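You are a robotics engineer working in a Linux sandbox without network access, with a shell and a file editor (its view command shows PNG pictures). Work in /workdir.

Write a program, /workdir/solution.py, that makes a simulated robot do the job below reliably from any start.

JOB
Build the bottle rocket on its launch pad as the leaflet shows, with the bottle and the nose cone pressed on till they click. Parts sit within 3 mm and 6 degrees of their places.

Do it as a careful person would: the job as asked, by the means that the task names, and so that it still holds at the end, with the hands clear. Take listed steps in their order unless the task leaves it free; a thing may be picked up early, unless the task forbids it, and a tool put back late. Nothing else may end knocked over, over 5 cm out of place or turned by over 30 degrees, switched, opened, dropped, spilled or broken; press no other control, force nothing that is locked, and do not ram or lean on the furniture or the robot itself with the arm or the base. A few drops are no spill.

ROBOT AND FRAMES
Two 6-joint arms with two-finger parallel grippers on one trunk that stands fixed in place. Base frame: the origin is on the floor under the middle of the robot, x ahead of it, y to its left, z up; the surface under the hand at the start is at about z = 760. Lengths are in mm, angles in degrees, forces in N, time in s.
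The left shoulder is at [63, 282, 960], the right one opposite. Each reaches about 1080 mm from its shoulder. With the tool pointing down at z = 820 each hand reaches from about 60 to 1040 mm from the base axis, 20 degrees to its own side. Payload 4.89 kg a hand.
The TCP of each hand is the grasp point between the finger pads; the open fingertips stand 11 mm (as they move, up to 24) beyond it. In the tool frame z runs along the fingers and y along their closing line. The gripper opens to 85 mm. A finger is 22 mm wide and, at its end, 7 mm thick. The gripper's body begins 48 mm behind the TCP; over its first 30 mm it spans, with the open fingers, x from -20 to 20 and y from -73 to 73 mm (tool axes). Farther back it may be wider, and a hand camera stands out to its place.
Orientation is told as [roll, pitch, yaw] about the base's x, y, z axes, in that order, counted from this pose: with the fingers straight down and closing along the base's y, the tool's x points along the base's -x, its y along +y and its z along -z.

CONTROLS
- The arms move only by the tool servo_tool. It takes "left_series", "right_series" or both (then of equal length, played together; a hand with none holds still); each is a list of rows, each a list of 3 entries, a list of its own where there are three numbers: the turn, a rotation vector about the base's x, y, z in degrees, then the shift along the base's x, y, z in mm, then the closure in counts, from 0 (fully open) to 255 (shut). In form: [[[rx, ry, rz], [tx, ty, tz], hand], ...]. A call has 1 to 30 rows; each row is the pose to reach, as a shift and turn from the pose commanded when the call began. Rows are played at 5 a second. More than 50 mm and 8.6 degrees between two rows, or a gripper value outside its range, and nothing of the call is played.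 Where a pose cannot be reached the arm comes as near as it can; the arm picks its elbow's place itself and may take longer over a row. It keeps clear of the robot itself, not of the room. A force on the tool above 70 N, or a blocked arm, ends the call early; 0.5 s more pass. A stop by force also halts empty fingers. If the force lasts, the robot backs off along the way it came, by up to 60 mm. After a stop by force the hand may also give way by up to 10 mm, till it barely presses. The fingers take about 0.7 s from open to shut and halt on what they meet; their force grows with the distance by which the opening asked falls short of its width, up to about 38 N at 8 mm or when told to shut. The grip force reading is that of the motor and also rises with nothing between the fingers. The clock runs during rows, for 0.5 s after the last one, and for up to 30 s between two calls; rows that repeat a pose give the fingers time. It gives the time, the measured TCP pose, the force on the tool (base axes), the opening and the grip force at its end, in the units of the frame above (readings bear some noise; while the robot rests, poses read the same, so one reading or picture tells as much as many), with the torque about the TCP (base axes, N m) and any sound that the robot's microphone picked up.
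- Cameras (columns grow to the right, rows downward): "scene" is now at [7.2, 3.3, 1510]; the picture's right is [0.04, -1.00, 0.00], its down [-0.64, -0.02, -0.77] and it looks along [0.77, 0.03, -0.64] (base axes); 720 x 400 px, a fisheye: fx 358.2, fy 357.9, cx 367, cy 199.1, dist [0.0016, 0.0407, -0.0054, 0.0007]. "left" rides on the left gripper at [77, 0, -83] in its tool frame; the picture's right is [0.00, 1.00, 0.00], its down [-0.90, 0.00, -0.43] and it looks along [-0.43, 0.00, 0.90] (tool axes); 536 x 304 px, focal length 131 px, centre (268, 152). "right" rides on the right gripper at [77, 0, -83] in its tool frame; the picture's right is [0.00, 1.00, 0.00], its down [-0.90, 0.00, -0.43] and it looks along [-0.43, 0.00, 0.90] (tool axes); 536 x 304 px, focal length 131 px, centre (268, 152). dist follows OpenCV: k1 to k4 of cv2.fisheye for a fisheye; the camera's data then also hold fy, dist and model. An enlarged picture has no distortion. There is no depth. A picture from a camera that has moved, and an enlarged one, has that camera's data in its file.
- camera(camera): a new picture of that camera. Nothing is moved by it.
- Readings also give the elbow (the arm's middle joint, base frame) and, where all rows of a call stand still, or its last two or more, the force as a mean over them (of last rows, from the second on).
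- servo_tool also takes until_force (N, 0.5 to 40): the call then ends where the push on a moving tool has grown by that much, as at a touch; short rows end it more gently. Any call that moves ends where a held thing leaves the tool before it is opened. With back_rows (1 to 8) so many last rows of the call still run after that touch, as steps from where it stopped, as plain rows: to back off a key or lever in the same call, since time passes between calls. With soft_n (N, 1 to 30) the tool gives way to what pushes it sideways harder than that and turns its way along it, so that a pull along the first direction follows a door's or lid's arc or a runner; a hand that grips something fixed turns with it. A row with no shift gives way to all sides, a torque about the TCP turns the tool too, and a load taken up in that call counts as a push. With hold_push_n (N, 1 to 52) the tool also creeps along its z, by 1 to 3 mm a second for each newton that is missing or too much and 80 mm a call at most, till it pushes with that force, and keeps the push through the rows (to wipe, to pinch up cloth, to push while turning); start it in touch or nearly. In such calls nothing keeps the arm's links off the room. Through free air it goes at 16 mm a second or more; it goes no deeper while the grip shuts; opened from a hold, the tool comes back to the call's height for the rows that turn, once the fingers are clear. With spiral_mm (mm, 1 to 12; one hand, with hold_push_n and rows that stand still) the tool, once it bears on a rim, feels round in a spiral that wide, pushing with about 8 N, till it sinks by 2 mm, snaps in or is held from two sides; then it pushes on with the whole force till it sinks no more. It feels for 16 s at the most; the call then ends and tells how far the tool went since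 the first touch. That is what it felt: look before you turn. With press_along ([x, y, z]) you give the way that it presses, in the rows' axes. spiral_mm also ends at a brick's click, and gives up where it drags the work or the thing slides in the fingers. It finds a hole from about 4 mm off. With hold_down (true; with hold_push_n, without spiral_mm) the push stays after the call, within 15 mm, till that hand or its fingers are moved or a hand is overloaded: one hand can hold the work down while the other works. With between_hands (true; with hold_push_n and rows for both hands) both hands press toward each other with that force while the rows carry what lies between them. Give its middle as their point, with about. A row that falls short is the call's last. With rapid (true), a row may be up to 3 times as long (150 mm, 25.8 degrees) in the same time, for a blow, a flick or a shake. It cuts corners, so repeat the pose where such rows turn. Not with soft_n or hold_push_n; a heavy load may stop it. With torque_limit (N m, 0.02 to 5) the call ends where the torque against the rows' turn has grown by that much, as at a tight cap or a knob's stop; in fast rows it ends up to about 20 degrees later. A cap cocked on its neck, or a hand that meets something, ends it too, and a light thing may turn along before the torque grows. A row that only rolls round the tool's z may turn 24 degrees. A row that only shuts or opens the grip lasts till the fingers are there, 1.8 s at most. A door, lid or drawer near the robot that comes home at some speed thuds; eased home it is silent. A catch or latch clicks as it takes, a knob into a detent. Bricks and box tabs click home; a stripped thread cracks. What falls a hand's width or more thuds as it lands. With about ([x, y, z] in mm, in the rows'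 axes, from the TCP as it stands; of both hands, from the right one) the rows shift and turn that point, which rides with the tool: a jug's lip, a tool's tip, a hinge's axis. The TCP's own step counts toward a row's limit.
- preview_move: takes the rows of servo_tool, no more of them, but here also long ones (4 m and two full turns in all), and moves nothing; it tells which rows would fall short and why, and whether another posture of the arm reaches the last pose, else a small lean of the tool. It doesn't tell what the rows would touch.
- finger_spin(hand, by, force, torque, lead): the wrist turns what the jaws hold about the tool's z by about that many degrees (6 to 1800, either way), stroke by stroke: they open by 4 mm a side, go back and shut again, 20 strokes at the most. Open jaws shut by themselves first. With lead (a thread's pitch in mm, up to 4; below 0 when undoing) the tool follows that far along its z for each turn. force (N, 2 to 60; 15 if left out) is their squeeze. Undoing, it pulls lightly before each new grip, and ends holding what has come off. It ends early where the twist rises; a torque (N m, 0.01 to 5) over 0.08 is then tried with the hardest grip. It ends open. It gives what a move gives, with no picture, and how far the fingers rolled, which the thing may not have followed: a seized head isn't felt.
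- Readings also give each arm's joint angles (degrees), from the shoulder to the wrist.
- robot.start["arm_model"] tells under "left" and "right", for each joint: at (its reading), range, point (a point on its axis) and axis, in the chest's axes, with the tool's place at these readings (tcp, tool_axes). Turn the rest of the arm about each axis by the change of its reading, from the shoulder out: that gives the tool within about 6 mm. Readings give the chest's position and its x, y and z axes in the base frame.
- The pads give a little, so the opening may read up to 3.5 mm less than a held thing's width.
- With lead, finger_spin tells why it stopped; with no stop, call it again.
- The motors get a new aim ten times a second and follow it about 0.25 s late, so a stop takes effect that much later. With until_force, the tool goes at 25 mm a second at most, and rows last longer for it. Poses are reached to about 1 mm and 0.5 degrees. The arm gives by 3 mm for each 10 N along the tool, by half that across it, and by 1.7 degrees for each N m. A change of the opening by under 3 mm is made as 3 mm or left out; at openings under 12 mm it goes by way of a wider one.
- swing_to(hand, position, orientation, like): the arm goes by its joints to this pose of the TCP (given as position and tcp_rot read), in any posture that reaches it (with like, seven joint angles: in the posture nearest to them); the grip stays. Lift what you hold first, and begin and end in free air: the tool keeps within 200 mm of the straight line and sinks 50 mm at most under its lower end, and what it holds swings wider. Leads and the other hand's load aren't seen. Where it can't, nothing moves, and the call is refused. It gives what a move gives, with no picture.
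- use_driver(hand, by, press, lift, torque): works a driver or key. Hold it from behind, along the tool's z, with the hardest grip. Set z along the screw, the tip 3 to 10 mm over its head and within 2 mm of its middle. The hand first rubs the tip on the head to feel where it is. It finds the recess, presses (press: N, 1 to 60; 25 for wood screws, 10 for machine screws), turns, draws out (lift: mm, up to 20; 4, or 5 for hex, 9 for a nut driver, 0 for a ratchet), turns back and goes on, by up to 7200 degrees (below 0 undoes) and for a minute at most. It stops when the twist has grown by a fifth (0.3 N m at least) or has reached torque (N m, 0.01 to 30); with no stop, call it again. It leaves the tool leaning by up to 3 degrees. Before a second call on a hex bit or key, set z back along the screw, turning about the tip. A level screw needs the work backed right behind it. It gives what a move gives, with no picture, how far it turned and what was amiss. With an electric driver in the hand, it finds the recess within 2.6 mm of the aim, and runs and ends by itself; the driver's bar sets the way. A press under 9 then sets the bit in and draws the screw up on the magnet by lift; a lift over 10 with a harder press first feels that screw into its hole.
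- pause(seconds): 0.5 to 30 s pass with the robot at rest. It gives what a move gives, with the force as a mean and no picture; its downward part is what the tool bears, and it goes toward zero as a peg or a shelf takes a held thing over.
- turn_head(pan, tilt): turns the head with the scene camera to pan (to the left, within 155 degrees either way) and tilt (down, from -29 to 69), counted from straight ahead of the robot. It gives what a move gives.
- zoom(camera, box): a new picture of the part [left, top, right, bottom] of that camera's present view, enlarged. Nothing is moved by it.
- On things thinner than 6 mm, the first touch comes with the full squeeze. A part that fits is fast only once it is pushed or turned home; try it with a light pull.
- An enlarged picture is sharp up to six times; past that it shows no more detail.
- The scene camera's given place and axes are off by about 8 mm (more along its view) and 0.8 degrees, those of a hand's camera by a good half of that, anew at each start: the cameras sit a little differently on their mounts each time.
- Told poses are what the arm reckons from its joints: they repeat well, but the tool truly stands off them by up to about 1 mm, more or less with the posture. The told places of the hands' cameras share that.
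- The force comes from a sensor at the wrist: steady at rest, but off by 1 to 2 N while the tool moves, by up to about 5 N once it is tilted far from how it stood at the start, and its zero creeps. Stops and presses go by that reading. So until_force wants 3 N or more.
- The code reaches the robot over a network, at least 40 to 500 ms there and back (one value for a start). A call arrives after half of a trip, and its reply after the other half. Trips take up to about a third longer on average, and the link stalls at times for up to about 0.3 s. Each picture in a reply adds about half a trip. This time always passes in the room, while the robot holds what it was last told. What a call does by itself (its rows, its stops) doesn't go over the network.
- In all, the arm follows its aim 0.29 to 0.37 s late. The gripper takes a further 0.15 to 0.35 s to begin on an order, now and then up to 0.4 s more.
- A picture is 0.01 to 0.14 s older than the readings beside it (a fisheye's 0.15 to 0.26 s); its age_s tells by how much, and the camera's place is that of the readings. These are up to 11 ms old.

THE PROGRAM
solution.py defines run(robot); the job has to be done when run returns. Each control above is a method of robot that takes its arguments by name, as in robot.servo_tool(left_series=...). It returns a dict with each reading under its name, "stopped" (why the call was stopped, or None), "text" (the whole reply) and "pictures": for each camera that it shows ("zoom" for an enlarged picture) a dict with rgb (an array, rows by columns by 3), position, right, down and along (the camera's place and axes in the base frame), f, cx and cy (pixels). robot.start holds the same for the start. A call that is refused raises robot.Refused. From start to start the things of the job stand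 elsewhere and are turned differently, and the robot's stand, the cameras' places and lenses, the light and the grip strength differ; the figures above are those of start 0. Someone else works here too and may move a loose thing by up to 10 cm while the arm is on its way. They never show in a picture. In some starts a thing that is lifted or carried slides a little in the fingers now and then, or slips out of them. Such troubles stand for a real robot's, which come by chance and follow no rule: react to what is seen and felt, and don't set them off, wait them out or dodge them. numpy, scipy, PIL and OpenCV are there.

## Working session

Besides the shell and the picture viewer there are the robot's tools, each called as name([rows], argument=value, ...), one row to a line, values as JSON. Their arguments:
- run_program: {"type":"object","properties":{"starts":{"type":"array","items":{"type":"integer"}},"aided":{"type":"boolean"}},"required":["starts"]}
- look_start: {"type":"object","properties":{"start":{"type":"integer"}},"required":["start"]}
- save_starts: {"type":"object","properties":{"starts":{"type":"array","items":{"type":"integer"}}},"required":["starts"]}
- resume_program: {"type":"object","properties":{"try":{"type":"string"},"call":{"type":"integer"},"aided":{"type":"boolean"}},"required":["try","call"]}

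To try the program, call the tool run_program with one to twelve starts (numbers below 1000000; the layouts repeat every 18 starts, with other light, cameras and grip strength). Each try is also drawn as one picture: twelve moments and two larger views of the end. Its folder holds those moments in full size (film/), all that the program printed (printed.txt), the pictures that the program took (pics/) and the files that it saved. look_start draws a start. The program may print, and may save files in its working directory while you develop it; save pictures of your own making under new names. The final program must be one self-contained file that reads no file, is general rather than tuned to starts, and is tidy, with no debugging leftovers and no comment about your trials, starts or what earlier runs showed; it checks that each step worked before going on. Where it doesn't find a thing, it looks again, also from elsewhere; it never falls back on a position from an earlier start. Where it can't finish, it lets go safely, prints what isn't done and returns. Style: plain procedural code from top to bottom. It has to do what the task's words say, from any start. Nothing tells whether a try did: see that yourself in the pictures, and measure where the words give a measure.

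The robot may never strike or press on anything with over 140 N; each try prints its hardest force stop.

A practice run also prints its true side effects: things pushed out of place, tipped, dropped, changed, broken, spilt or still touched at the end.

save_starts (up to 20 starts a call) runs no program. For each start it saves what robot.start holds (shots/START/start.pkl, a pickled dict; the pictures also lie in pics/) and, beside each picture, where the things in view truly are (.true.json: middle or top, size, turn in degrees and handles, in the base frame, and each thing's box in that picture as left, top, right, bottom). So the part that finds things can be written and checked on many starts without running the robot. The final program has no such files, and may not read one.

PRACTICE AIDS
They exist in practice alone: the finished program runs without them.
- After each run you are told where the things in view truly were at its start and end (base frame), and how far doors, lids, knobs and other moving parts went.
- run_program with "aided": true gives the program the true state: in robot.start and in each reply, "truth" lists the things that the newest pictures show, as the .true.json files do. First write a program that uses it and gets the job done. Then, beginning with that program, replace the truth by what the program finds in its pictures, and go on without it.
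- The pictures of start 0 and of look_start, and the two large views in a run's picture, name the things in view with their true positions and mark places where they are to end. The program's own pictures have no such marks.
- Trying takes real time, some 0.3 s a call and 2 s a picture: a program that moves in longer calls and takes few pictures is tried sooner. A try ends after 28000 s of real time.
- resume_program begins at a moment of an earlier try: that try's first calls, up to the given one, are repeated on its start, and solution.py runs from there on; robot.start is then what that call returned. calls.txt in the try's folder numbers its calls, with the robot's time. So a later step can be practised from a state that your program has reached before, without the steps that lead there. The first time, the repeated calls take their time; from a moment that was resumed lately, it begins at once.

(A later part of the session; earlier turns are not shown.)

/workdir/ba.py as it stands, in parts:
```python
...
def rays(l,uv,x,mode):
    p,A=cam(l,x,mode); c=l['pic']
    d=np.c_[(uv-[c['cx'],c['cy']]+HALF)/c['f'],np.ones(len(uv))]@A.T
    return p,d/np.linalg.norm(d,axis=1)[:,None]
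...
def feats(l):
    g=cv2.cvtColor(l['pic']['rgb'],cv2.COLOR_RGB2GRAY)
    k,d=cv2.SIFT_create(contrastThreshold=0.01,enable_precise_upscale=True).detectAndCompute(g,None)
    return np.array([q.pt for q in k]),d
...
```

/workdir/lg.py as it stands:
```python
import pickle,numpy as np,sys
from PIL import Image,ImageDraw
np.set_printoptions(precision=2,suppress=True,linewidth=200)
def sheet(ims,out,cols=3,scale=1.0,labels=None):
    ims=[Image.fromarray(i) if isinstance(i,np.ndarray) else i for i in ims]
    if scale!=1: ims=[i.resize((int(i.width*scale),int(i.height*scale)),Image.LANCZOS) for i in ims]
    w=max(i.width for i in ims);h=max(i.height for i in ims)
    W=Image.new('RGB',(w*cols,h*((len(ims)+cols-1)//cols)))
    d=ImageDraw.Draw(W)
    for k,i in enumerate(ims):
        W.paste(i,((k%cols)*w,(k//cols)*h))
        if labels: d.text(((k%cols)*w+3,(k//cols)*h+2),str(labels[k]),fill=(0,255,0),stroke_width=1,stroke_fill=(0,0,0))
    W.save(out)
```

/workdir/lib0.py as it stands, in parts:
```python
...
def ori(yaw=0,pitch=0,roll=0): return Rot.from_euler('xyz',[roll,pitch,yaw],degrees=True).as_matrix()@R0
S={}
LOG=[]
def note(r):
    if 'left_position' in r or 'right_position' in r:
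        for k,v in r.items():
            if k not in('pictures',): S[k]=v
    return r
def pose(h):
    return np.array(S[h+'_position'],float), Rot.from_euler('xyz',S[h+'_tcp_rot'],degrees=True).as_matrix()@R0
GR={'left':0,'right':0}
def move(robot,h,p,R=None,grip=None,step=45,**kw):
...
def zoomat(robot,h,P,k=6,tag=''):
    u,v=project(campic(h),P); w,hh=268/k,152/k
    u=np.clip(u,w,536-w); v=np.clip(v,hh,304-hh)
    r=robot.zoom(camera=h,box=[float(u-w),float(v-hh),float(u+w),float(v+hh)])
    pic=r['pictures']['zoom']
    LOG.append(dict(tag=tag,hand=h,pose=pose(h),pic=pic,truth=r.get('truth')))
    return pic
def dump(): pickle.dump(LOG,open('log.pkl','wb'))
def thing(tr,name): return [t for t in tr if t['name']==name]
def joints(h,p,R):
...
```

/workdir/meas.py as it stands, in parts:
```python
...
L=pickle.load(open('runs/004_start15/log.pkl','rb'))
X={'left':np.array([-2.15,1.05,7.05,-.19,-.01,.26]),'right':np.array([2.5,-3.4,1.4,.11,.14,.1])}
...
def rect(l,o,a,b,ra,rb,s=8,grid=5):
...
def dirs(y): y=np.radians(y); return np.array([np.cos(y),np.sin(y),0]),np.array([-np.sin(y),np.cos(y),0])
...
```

View /tmp/a.png

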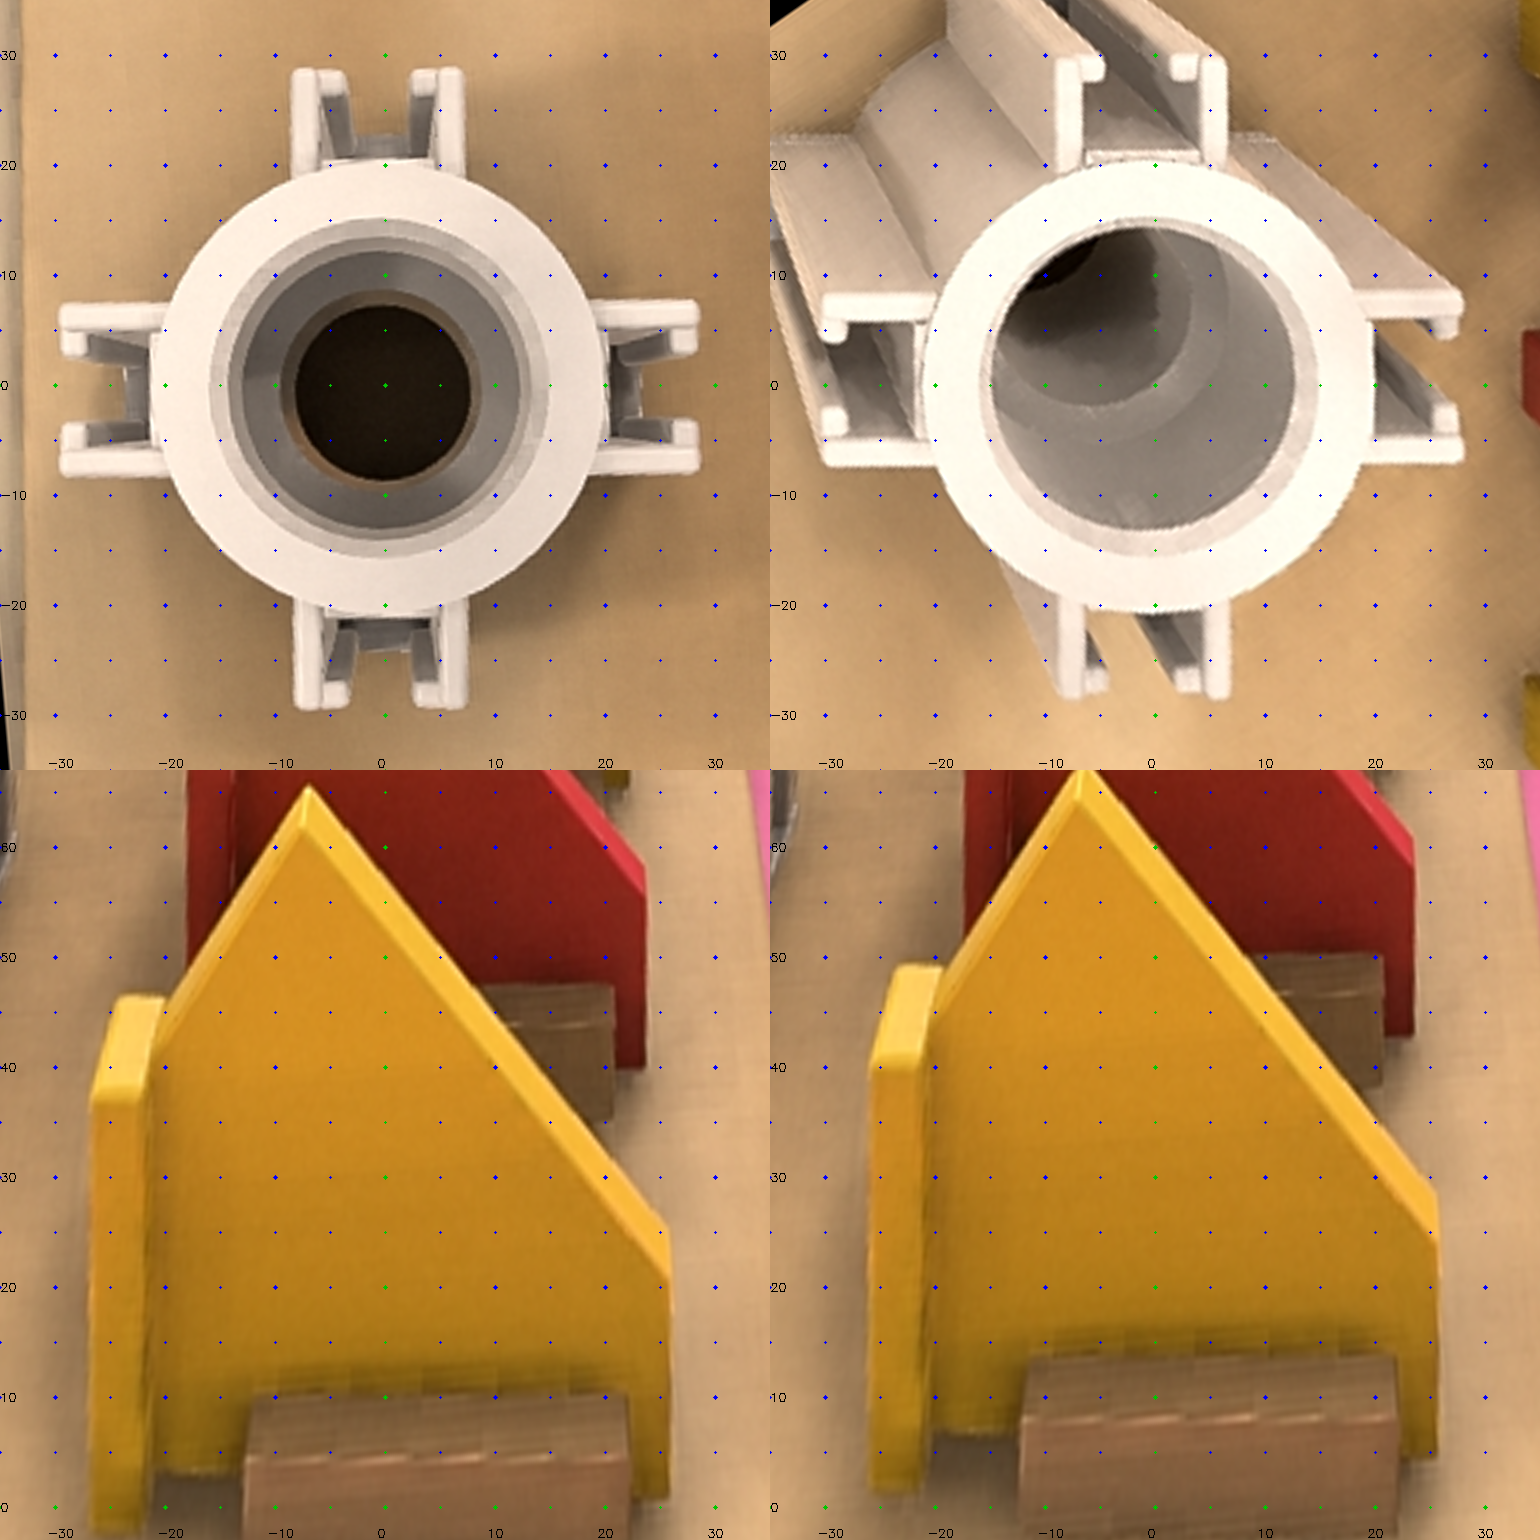

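```bash
cd /workdir; python3 - <<'E'
from meas import *
a,b=dirs(0)
ims=[rect(L[17],[718,24,790],a,b,(-70,70),(-70,70),5),rect(L[16],[718,24,760],-b,Z,(-70,70),(-30,110),5)]
ims+=[rect(L[25],[676,-192,769],-b,Z,(-45,45),(-10,80),7.7)]
a,b=dirs(-122); ax=a*np.cos(np.radians(2))-Z*np.sin(np.radians(2))
ims+=[np.vstack([rect(L[i],[775,-178,794.3],ax,b,(-85,85),(-40,40),4.1) for i in (29,31)])]
l=L[19];p,R=l['pose']
ims+=[rect(l,p+R@[11,0,0],R[:,1],R[:,2],(-45,45),(-45,45),7.7)]
l=L[21];p,R=l['pose']
ims+=[rect(l,p+R@[11,0,0],R[:,1],R[:,2],(-35,35),(-35,35),10)]
sheet(ims,'/tmp/a.png',3)
E
```

```text
(no output)
```

View /tmp/a.png

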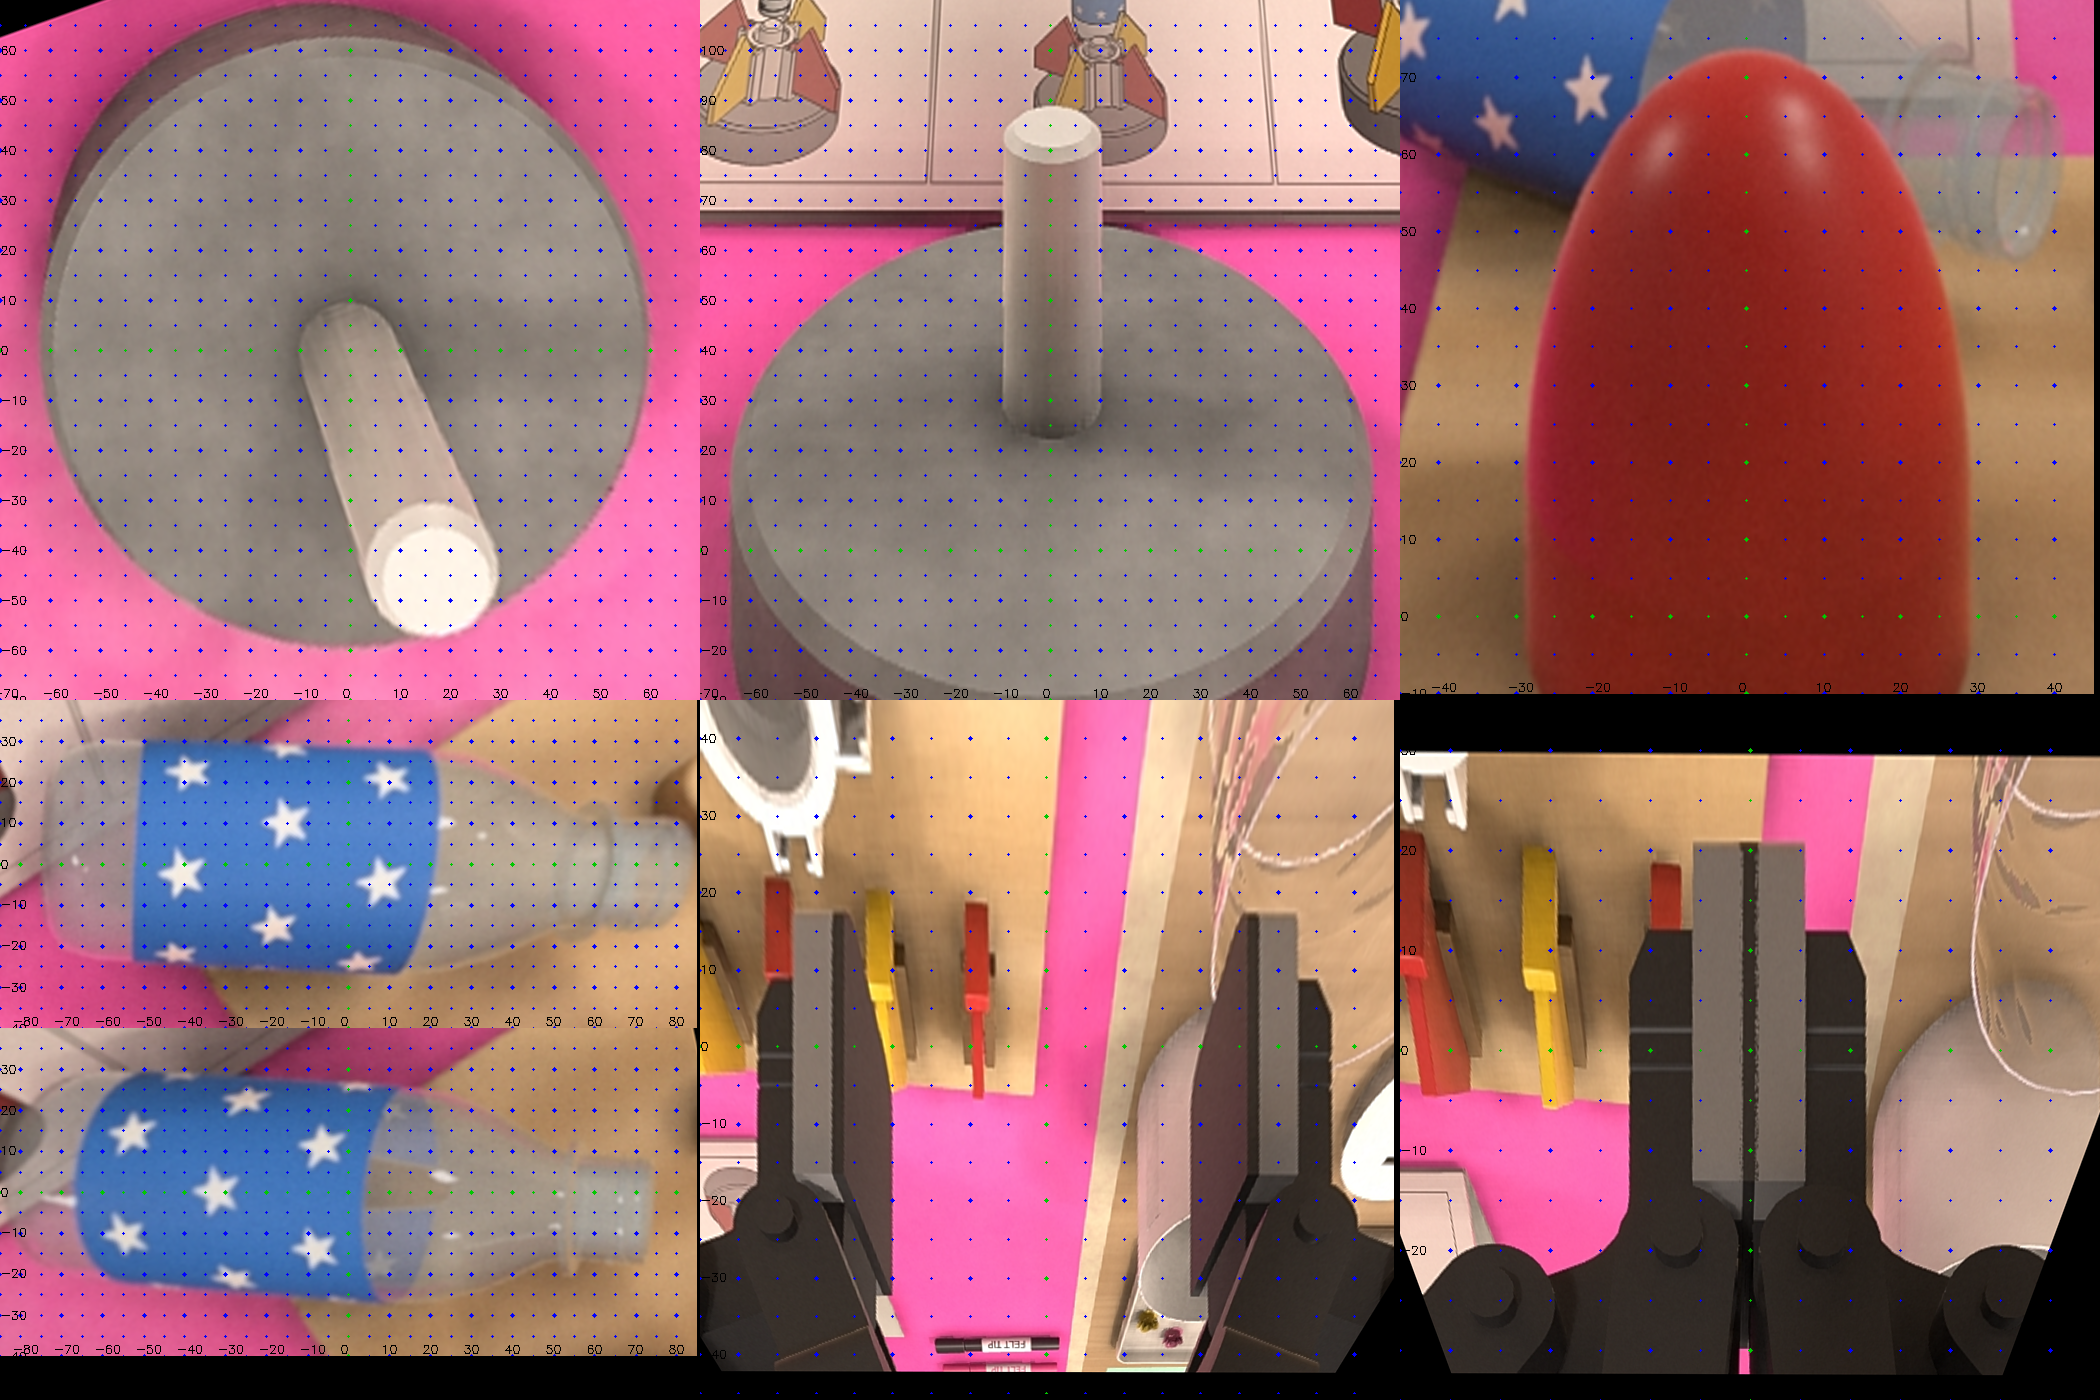

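```bash
cd /workdir; cat > body.py <<'E'
def run(robot):
    note(robot.start); tr=robot.start['truth']
    note(robot.turn_head(pan=0,tilt=42))
    move(robot,'left',[520,330,1000],ori(0,0)); move(robot,'right',[520,-330,1000],ori(0,0))
    r=robot.camera(camera='scene'); LOG.append(dict(tag='scene',pic=r['pictures']['scene'],truth=r['truth']))
    r=robot.zoom(camera='scene',box=[227,70,507,300]); LOG.append(dict(tag='scenez',pic=r['pictures']['zoom'],truth=r['truth']))
    tr=tr+r['truth']
    col=np.array(thing(tr,'fin collar')[0]['centre']); pad=np.array(thing(tr,'launch pad')[0]['centre'])
    fin=np.mean([t['centre'] for t in thing(tr,'rocket fin')],0)
    cone=np.array(thing(tr,'nose cone')[0]['centre']); bot=np.array(thing(tr,'rocket bottle')[0]['centre'])
    for g,k in ((0,3.2),(200,6)):
        for h in ('left','right'):
            if g: move(robot,h,pose(h)[0],grip=g)
        note(robot.pause(seconds=1))
        for h in ('left','right'):
            p,R=pose(h); zoomat(robot,h,p+R@[5,0,0],k,'finger'); LOG[-1]['w']=S[h+'_grip_width']
    GR['left']=GR['right']=0
    def see(h,P,yaw,dist,tilt,ks,tag,pitch=0):
        while True:
            R=ori(yaw,pitch); d=Rot.from_euler('z',yaw,degrees=True).apply([np.sin(np.radians(tilt)),0,-np.cos(np.radians(tilt))])
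            p=np.asarray(P,float)-dist*d-R@[77,0,-83]; q,m,_=joints(h,p,R)
            if m>6 or tilt>50: break
            tilt+=3; pitch-=2
        if m<5 or p[2]<875: print('skip',tag,yaw,m,p); return
        move(robot,h,p,R); note(robot.pause(seconds=.5))
        for k in ks: zoomat(robot,h,P,k,tag)
    see('left',[pad[0]-20,pad[1]+150,770],0,340,15,(1.6,),'survey')
    c=col+[0,0,20]
    see('left',c,-60,200,30,(5,),'collar'); see('left',c,60,200,30,(5,),'collar');see('left',c,0,180,10,(5,),'collar')
    see('left',fin,0,210,25,(3.5,),'fins')
    see('left',pad,-20,230,25,(3,),'pad')
    move(robot,'left',[520,330,1000],ori(0,0))
    see('right',[pad[0]-20,pad[1]-170,770],0,340,15,(1.6,),'survey')
    if thing(tr,'rocket bottle')[0]['tilt']>45:
        see('right',bot,0,230,20,(2.8,),'bot'); see('right',bot,60,240,30,(2.8,),'bot'); see('right',bot,-45,240,30,(2.8,),'bot')
    else: see('right',bot,0,260,45,(3,),'bot')
    see('right',cone,0,250,40,(4,),'cone')
    see('right',pad,30,240,35,(3,),'pad')
    dump()
E
cat lib0.py body.py > solution.py; python3 - <<'E'
from meas import *
for uvs in ([(130,191),(519,194)],):
    l=L[16]; p,d=rays(l,np.array(uvs,float),X['left'],'tcp'); print(p+d*((760-p[2])/d[:,2])[:,None])
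A=[l for l in L if l.get('hand')=='right']; F=[feats(l) for l in A]; PP=[]
for i in range(len(A)):
  for j in range(i):
    if np.linalg.norm(A[i]['pic']['position']-A[j]['pic']['position'])<20: continue
    m=[a for a,b in cv2.BFMatcher().knnMatch(F[i][1],F[j][1],k=2) if a.distance<.75*b.distance]
    if not m: continue
    p,d=rays(A[i],F[i][0][[q.queryIdx for q in m]],X['right'],'tcp');q,e=rays(A[j],F[j][0][[q.trainIdx for q in m]],X['right'],'tcp')
    n=np.cross(d,e); s=np.linalg.norm(n,axis=1); g=n@(q-p)/s; P=p+d*(np.einsum('ij,ij->i',np.cross(q-p,e),n)/s**2)[:,None]
    PP+=list(P[(abs(g)<1)&(P[:,0]>820)&(P[:,1]>-200)&(P[:,2]>775)&(P[:,0]<1100)])
PP=np.array(PP); r=least_squares(lambda x:PP[:,0]-x[0]-x[1]*(PP[:,2]-760),[830,.5],loss='cauchy'); print(len(PP),r.x,np.degrees(np.arctan(r.x[1])),np.median(abs(r.fun)))
E
```

```text
[[823.71 -63.3  760.  ]
 [827.   177.96 760.  ]]
101 [819.83   0.58] 30.10506430077214 0.5537893590592802
```

run_program(starts=[1,2,4,8], aided=true)

```text
start 1: the program ran to its end; ended at 69 s after 50 calls; force stops 0; side effects: none; picture: runs/005_start1/film.png
truly, at the start (base frame, mm): launch pad middle [853.0, 47.0, 802.0], turned -85.0 degrees; fin collar middle [818.0, 245.0, 791.0], turned -88.0 degrees; rocket fin middle [901.0, 308.0, 800.0], turned 2.0 degrees; rocket fin middle [902.0, 268.0, 800.0], turned 2.0 degrees; rocket fin middle [904.0, 228.0, 800.0], turned 2.0 degrees; rocket fin middle [905.0, 189.0, 800.0], turned 2.0 degrees; rocket bottle middle [859.0, -209.0, 794.0], turned 50.0 degrees; nose cone middle [828.0, -117.0, 805.0], turned -90.0 degrees; glue gun switch middle [865.0, -366.0, 846.0], turned to -12.0 degrees (shut -12.0, open 12.0); rocket second parts board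 middle [860.0, -155.0, 772.0], turned -90.0 degrees; short bottle sleeve middle [825.0, 455.0, 804.0], turned -90.0 degrees; hot glue stick middle [865.0, -436.0, 865.0], turned 0.0 degrees; hot glue gun middle [865.0, -396.0, 815.0], turned 90.0 degrees; glue gun trigger middle [865.0, -405.0, 804.0], slid to -0.0 (shut 0.0, open 10.0); rocket first parts board middle [861.0, 247.0, 770.0], turned -88.0 degrees; tall bottle sleeve middle [825.0, 585.0, 817.0], turned -90.0 degrees
truly, at the end (base frame, mm): launch pad middle [853.0, 47.0, 802.0], turned -85.0 degrees; fin collar middle [818.0, 245.0, 791.0], turned -88.0 degrees; rocket fin middle [901.0, 308.0, 800.0], turned 2.0 degrees; rocket fin middle [902.0, 268.0, 800.0], turned 2.0 degrees; rocket fin middle [904.0, 228.0, 800.0], turned 2.0 degrees; rocket fin middle [905.0, 189.0, 800.0], turned 2.0 degrees; rocket bottle middle [859.0, -209.0, 794.0], turned 50.0 degrees; nose cone middle [828.0, -117.0, 805.0], turned -90.0 degrees; rocket second parts board middle [860.0, -155.0, 772.0], turned -90.0 degrees; leaflet middle [1063.0, 1.0, 893.0], turned -90.0 degrees; rocket first parts board middle [861.0, 247.0, 770.0], turned -88.0 degrees; short bottle sleeve middle [825.0, 455.0, 804.0], turned -90.0 degrees; glue gun switch middle [865.0, -366.0, 846.0], turned to -12.0 degrees (shut -12.0, open 12.0); coin middle [1008.0, -295.0, 765.0], turned 110.0 degrees; coin middle [1035.0, -279.0, 765.0], turned 60.0 degrees; coin middle [1008.0, -326.0, 765.0], turned 160.0 degrees
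truly, parts that move: glue gun switch turns from -12 (shut) to 12 (open) degrees: -12 at the start, -12 to -12 on the way, -12 at the end; glue gun trigger slides from 0 (shut) to 10 (open) mm: -0 at the start, -0 to -0 on the way, -0 at the end

start 2: the program ran to its end; ended at 64 s after 50 calls; force stops 0; side effects: none; picture: runs/005_start2/film.png
truly, at the start (base frame, mm): launch pad middle [674.0, 75.0, 802.0], turned -98.0 degrees; fin collar middle [662.0, 257.0, 791.0], turned -87.0 degrees; rocket fin middle [744.0, 320.0, 800.0], turned 3.0 degrees; rocket fin middle [746.0, 280.0, 800.0], turned 3.0 degrees; rocket fin middle [748.0, 241.0, 800.0], turned 3.0 degrees; rocket fin middle [749.0, 201.0, 800.0], turned 3.0 degrees; rocket bottle middle [746.0, -86.0, 795.0], turned 152.0 degrees; nose cone middle [680.0, -148.0, 805.0], turned -85.0 degrees; short bottle sleeve middle [675.0, 455.0, 804.0], turned -90.0 degrees; rocket first parts board middle [705.0, 259.0, 770.0], turned -87.0 degrees; tall bottle sleeve middle [675.0, 585.0, 817.0], turned -90.0 degrees; rocket second parts board middle [715.0, -183.0, 772.0], turned -85.0 degrees; plain bank tube middle [805.0, 460.0, 810.0], turned -90.0 degrees; glue gun switch middle [715.0, -366.0, 846.0], turned to -12.0 degrees (shut -12.0, open 12.0)
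truly, at the end (base frame, mm): launch pad middle [674.0, 75.0, 802.0], turned -98.0 degrees; fin collar middle [662.0, 257.0, 791.0], turned -87.0 degrees; rocket fin middle [744.0, 320.0, 800.0], turned 3.0 degrees; rocket fin middle [746.0, 280.0, 800.0], turned 3.0 degrees; rocket fin middle [748.0, 241.0, 800.0], turned 3.0 degrees; rocket fin middle [749.0, 201.0, 800.0], turned 3.0 degrees; rocket bottle middle [746.0, -86.0, 795.0], turned 152.0 degrees; nose cone middle [680.0, -148.0, 805.0], turned -85.0 degrees; rocket first parts board middle [705.0, 259.0, 770.0], turned -87.0 degrees; short bottle sleeve middle [675.0, 455.0, 804.0], turned -90.0 degrees; rocket second parts board middle [715.0, -183.0, 772.0], turned -85.0 degrees; leaflet middle [920.0, 10.0, 893.0], turned -90.0 degrees; tall bottle sleeve middle [675.0, 585.0, 817.0], turned -90.0 degrees; plain bank tube middle [805.0, 460.0, 810.0], turned -90.0 degrees; glue gun switch middle [715.0, -366.0, 846.0], turned to -12.0 degrees (shut -12.0, open 12.0); coin middle [858.0, -295.0, 765.0], turned 110.0 degrees
truly, parts that move: glue gun switch turns from -12 (shut) to 12 (open) degrees: -12 at the start, -12 to -12 on the way, -12 at the end; glue gun trigger slides from 0 (shut) to 10 (open) mm: -0 at the start, -0 to -0 on the way, -0 at the end

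start 4: the program ran to its end; ended at 49 s after 44 calls; force stops 0; side effects: none; picture: runs/005_start4/film.png
truly, at the start (base frame, mm): launch pad middle [790.0, 39.0, 802.0], turned -78.0 degrees; fin collar middle [765.0, 229.0, 791.0], turned -83.0 degrees; rocket fin middle [842.0, 299.0, 800.0], turned 7.0 degrees; rocket fin middle [847.0, 260.0, 800.0], turned 7.0 degrees; rocket fin middle [851.0, 220.0, 800.0], turned 7.0 degrees; rocket fin middle [856.0, 180.0, 800.0], turned 7.0 degrees; rocket bottle middle [853.0, -205.0, 842.0], turned -86.0 degrees; nose cone middle [781.0, -130.0, 805.0], turned -86.0 degrees; short bottle sleeve middle [775.0, 455.0, 804.0], turned -90.0 degrees; rocket first parts board middle [808.0, 235.0, 770.0], turned -83.0 degrees; rocket second parts board middle [816.0, -165.0, 772.0], turned -86.0 degrees; glue gun switch middle [815.0, -366.0, 846.0], turned to -12.0 degrees (shut -12.0, open 12.0); tall bottle sleeve middle [775.0, 585.0, 817.0], turned -90.0 degrees
truly, at the end (base frame, mm): launch pad middle [790.0, 39.0, 802.0], turned -78.0 degrees; fin collar middle [765.0, 229.0, 791.0], turned -83.0 degrees; rocket fin middle [842.0, 299.0, 800.0], turned 7.0 degrees; rocket fin middle [847.0, 260.0, 800.0], turned 7.0 degrees; rocket fin middle [851.0, 220.0, 800.0], turned 7.0 degrees; rocket fin middle [856.0, 180.0, 800.0], turned 7.0 degrees; rocket bottle middle [853.0, -205.0, 842.0], turned -86.0 degrees; nose cone middle [781.0, -130.0, 805.0], turned -86.0 degrees; rocket second parts board middle [816.0, -165.0, 772.0], turned -86.0 degrees; rocket first parts board middle [808.0, 235.0, 770.0], turned -83.0 degrees; leaflet middle [1020.0, 10.0, 893.0], turned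 -90.0 degrees; short bottle sleeve middle [775.0, 455.0, 804.0], turned -90.0 degrees; glue gun switch middle [815.0, -366.0, 846.0], turned to -12.0 degrees (shut -12.0, open 12.0); tall bottle sleeve middle [775.0, 585.0, 817.0], turned -90.0 degrees; coin dish middle [985.0, -310.0, 768.0], turned -90.0 degrees; glue gun trigger middle [815.0, -405.0, 804.0], slid to -0.0 (shut 0.0, open 10.0)
truly, parts that move: glue gun switch turns from -12 (shut) to 12 (open) degrees: -12 at the start, -12 to -12 on the way, -12 at the end; glue gun trigger slides from 0 (shut) to 10 (open) mm: -0 at the start, -0 to -0 on the way, -0 at the end

start 8: the program ran to its end; ended at 59 s after 50 calls; force stops 0; side effects: none; picture: runs/005_start8/film.png
truly, at the start (base frame, mm): launch pad middle [679.0, -49.0, 802.0], turned -90.0 degrees; fin collar middle [828.0, 198.0, 782.0], turned 2.0 degrees; rocket fin middle [709.0, 222.0, 800.0], turned 6.0 degrees; rocket fin middle [714.0, 182.0, 800.0], turned 6.0 degrees; rocket fin middle [718.0, 143.0, 800.0], turned 6.0 degrees; rocket fin middle [722.0, 103.0, 800.0], turned 6.0 degrees; rocket bottle middle [707.0, -317.0, 794.0], turned 49.0 degrees; nose cone middle [678.0, -217.0, 805.0], turned -89.0 degrees; glue gun switch middle [715.0, -466.0, 846.0], turned to -12.0 degrees (shut -12.0, open 12.0); rocket second parts board middle [711.0, -254.0, 772.0], turned -89.0 degrees; hot glue stick middle [715.0, -536.0, 865.0], turned 0.0 degrees; hot glue gun middle [715.0, -496.0, 815.0], turned 90.0 degrees; short bottle sleeve middle [675.0, 355.0, 804.0], turned -90.0 degrees; hot glue stick middle [827.0, -495.0, 813.0], turned 61.0 degrees; rocket first parts board middle [674.0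, 158.0, 770.0], turned -84.0 degrees; coin middle [858.0, -395.0, 765.0], turned 110.0 degrees
truly, at the end (base frame, mm): launch pad middle [679.0, -49.0, 802.0], turned -90.0 degrees; fin collar middle [828.0, 198.0, 782.0], turned 2.0 degrees; rocket fin middle [709.0, 222.0, 800.0], turned 6.0 degrees; rocket fin middle [714.0, 182.0, 800.0], turned 6.0 degrees; rocket fin middle [718.0, 143.0, 800.0], turned 6.0 degrees; rocket fin middle [722.0, 103.0, 800.0], turned 6.0 degrees; rocket bottle middle [707.0, -317.0, 794.0], turned 49.0 degrees; nose cone middle [738.0, -225.0, 805.0], turned -87.0 degrees; rocket second parts board middle [711.0, -254.0, 772.0], turned -89.0 degrees; short bottle sleeve middle [675.0, 355.0, 804.0], turned -90.0 degrees; tall bottle sleeve middle [675.0, 485.0, 817.0], turned -90.0 degrees; rocket first parts board middle [674.0, 158.0, 770.0], turned -84.0 degrees; leaflet middle [920.0, -90.0, 893.0], turned -90.0 degrees; plain bank tube middle [805.0, 360.0, 810.0], turned -90.0 degrees; slotted card lid middle [805.0, 490.0, 767.0], turned -90.0 degrees; cardboard disc middle [675.0, 615.0, 761.0], turned -90.0 degrees
truly, parts that move: glue gun switch turns from -12 (shut) to 12 (open) degrees: -12 at the start, -12 to -12 on the way, -12 at the end; glue gun trigger slides from 0 (shut) to 10 (open) mm: -0 at the start, -0 to -0 on the way, -0 at the end
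```

```bash
cd /workdir; python3 - <<'E'
from lg import *
ims=[];lab=[]
for s in (1,2,4,8):
    L=pickle.load(open(f'runs/005_start{s}/log.pkl','rb'))
    def first(tag,h):
        q=[l for l in L if l['tag']==tag and l.get('hand')==h]
        return q[0]['pic']['rgb'] if q else np.zeros((304,536,3),np.uint8)
    ims+=[first('survey','left'),first('survey','right'),first('finger','left'),first('finger','right'),first('fins','left'),first('pad','left'),first('bot','right'),first('cone','right')]
sheet(ims,'/tmp/a.png',4,0.8)
E
```

```text
(no output)
```

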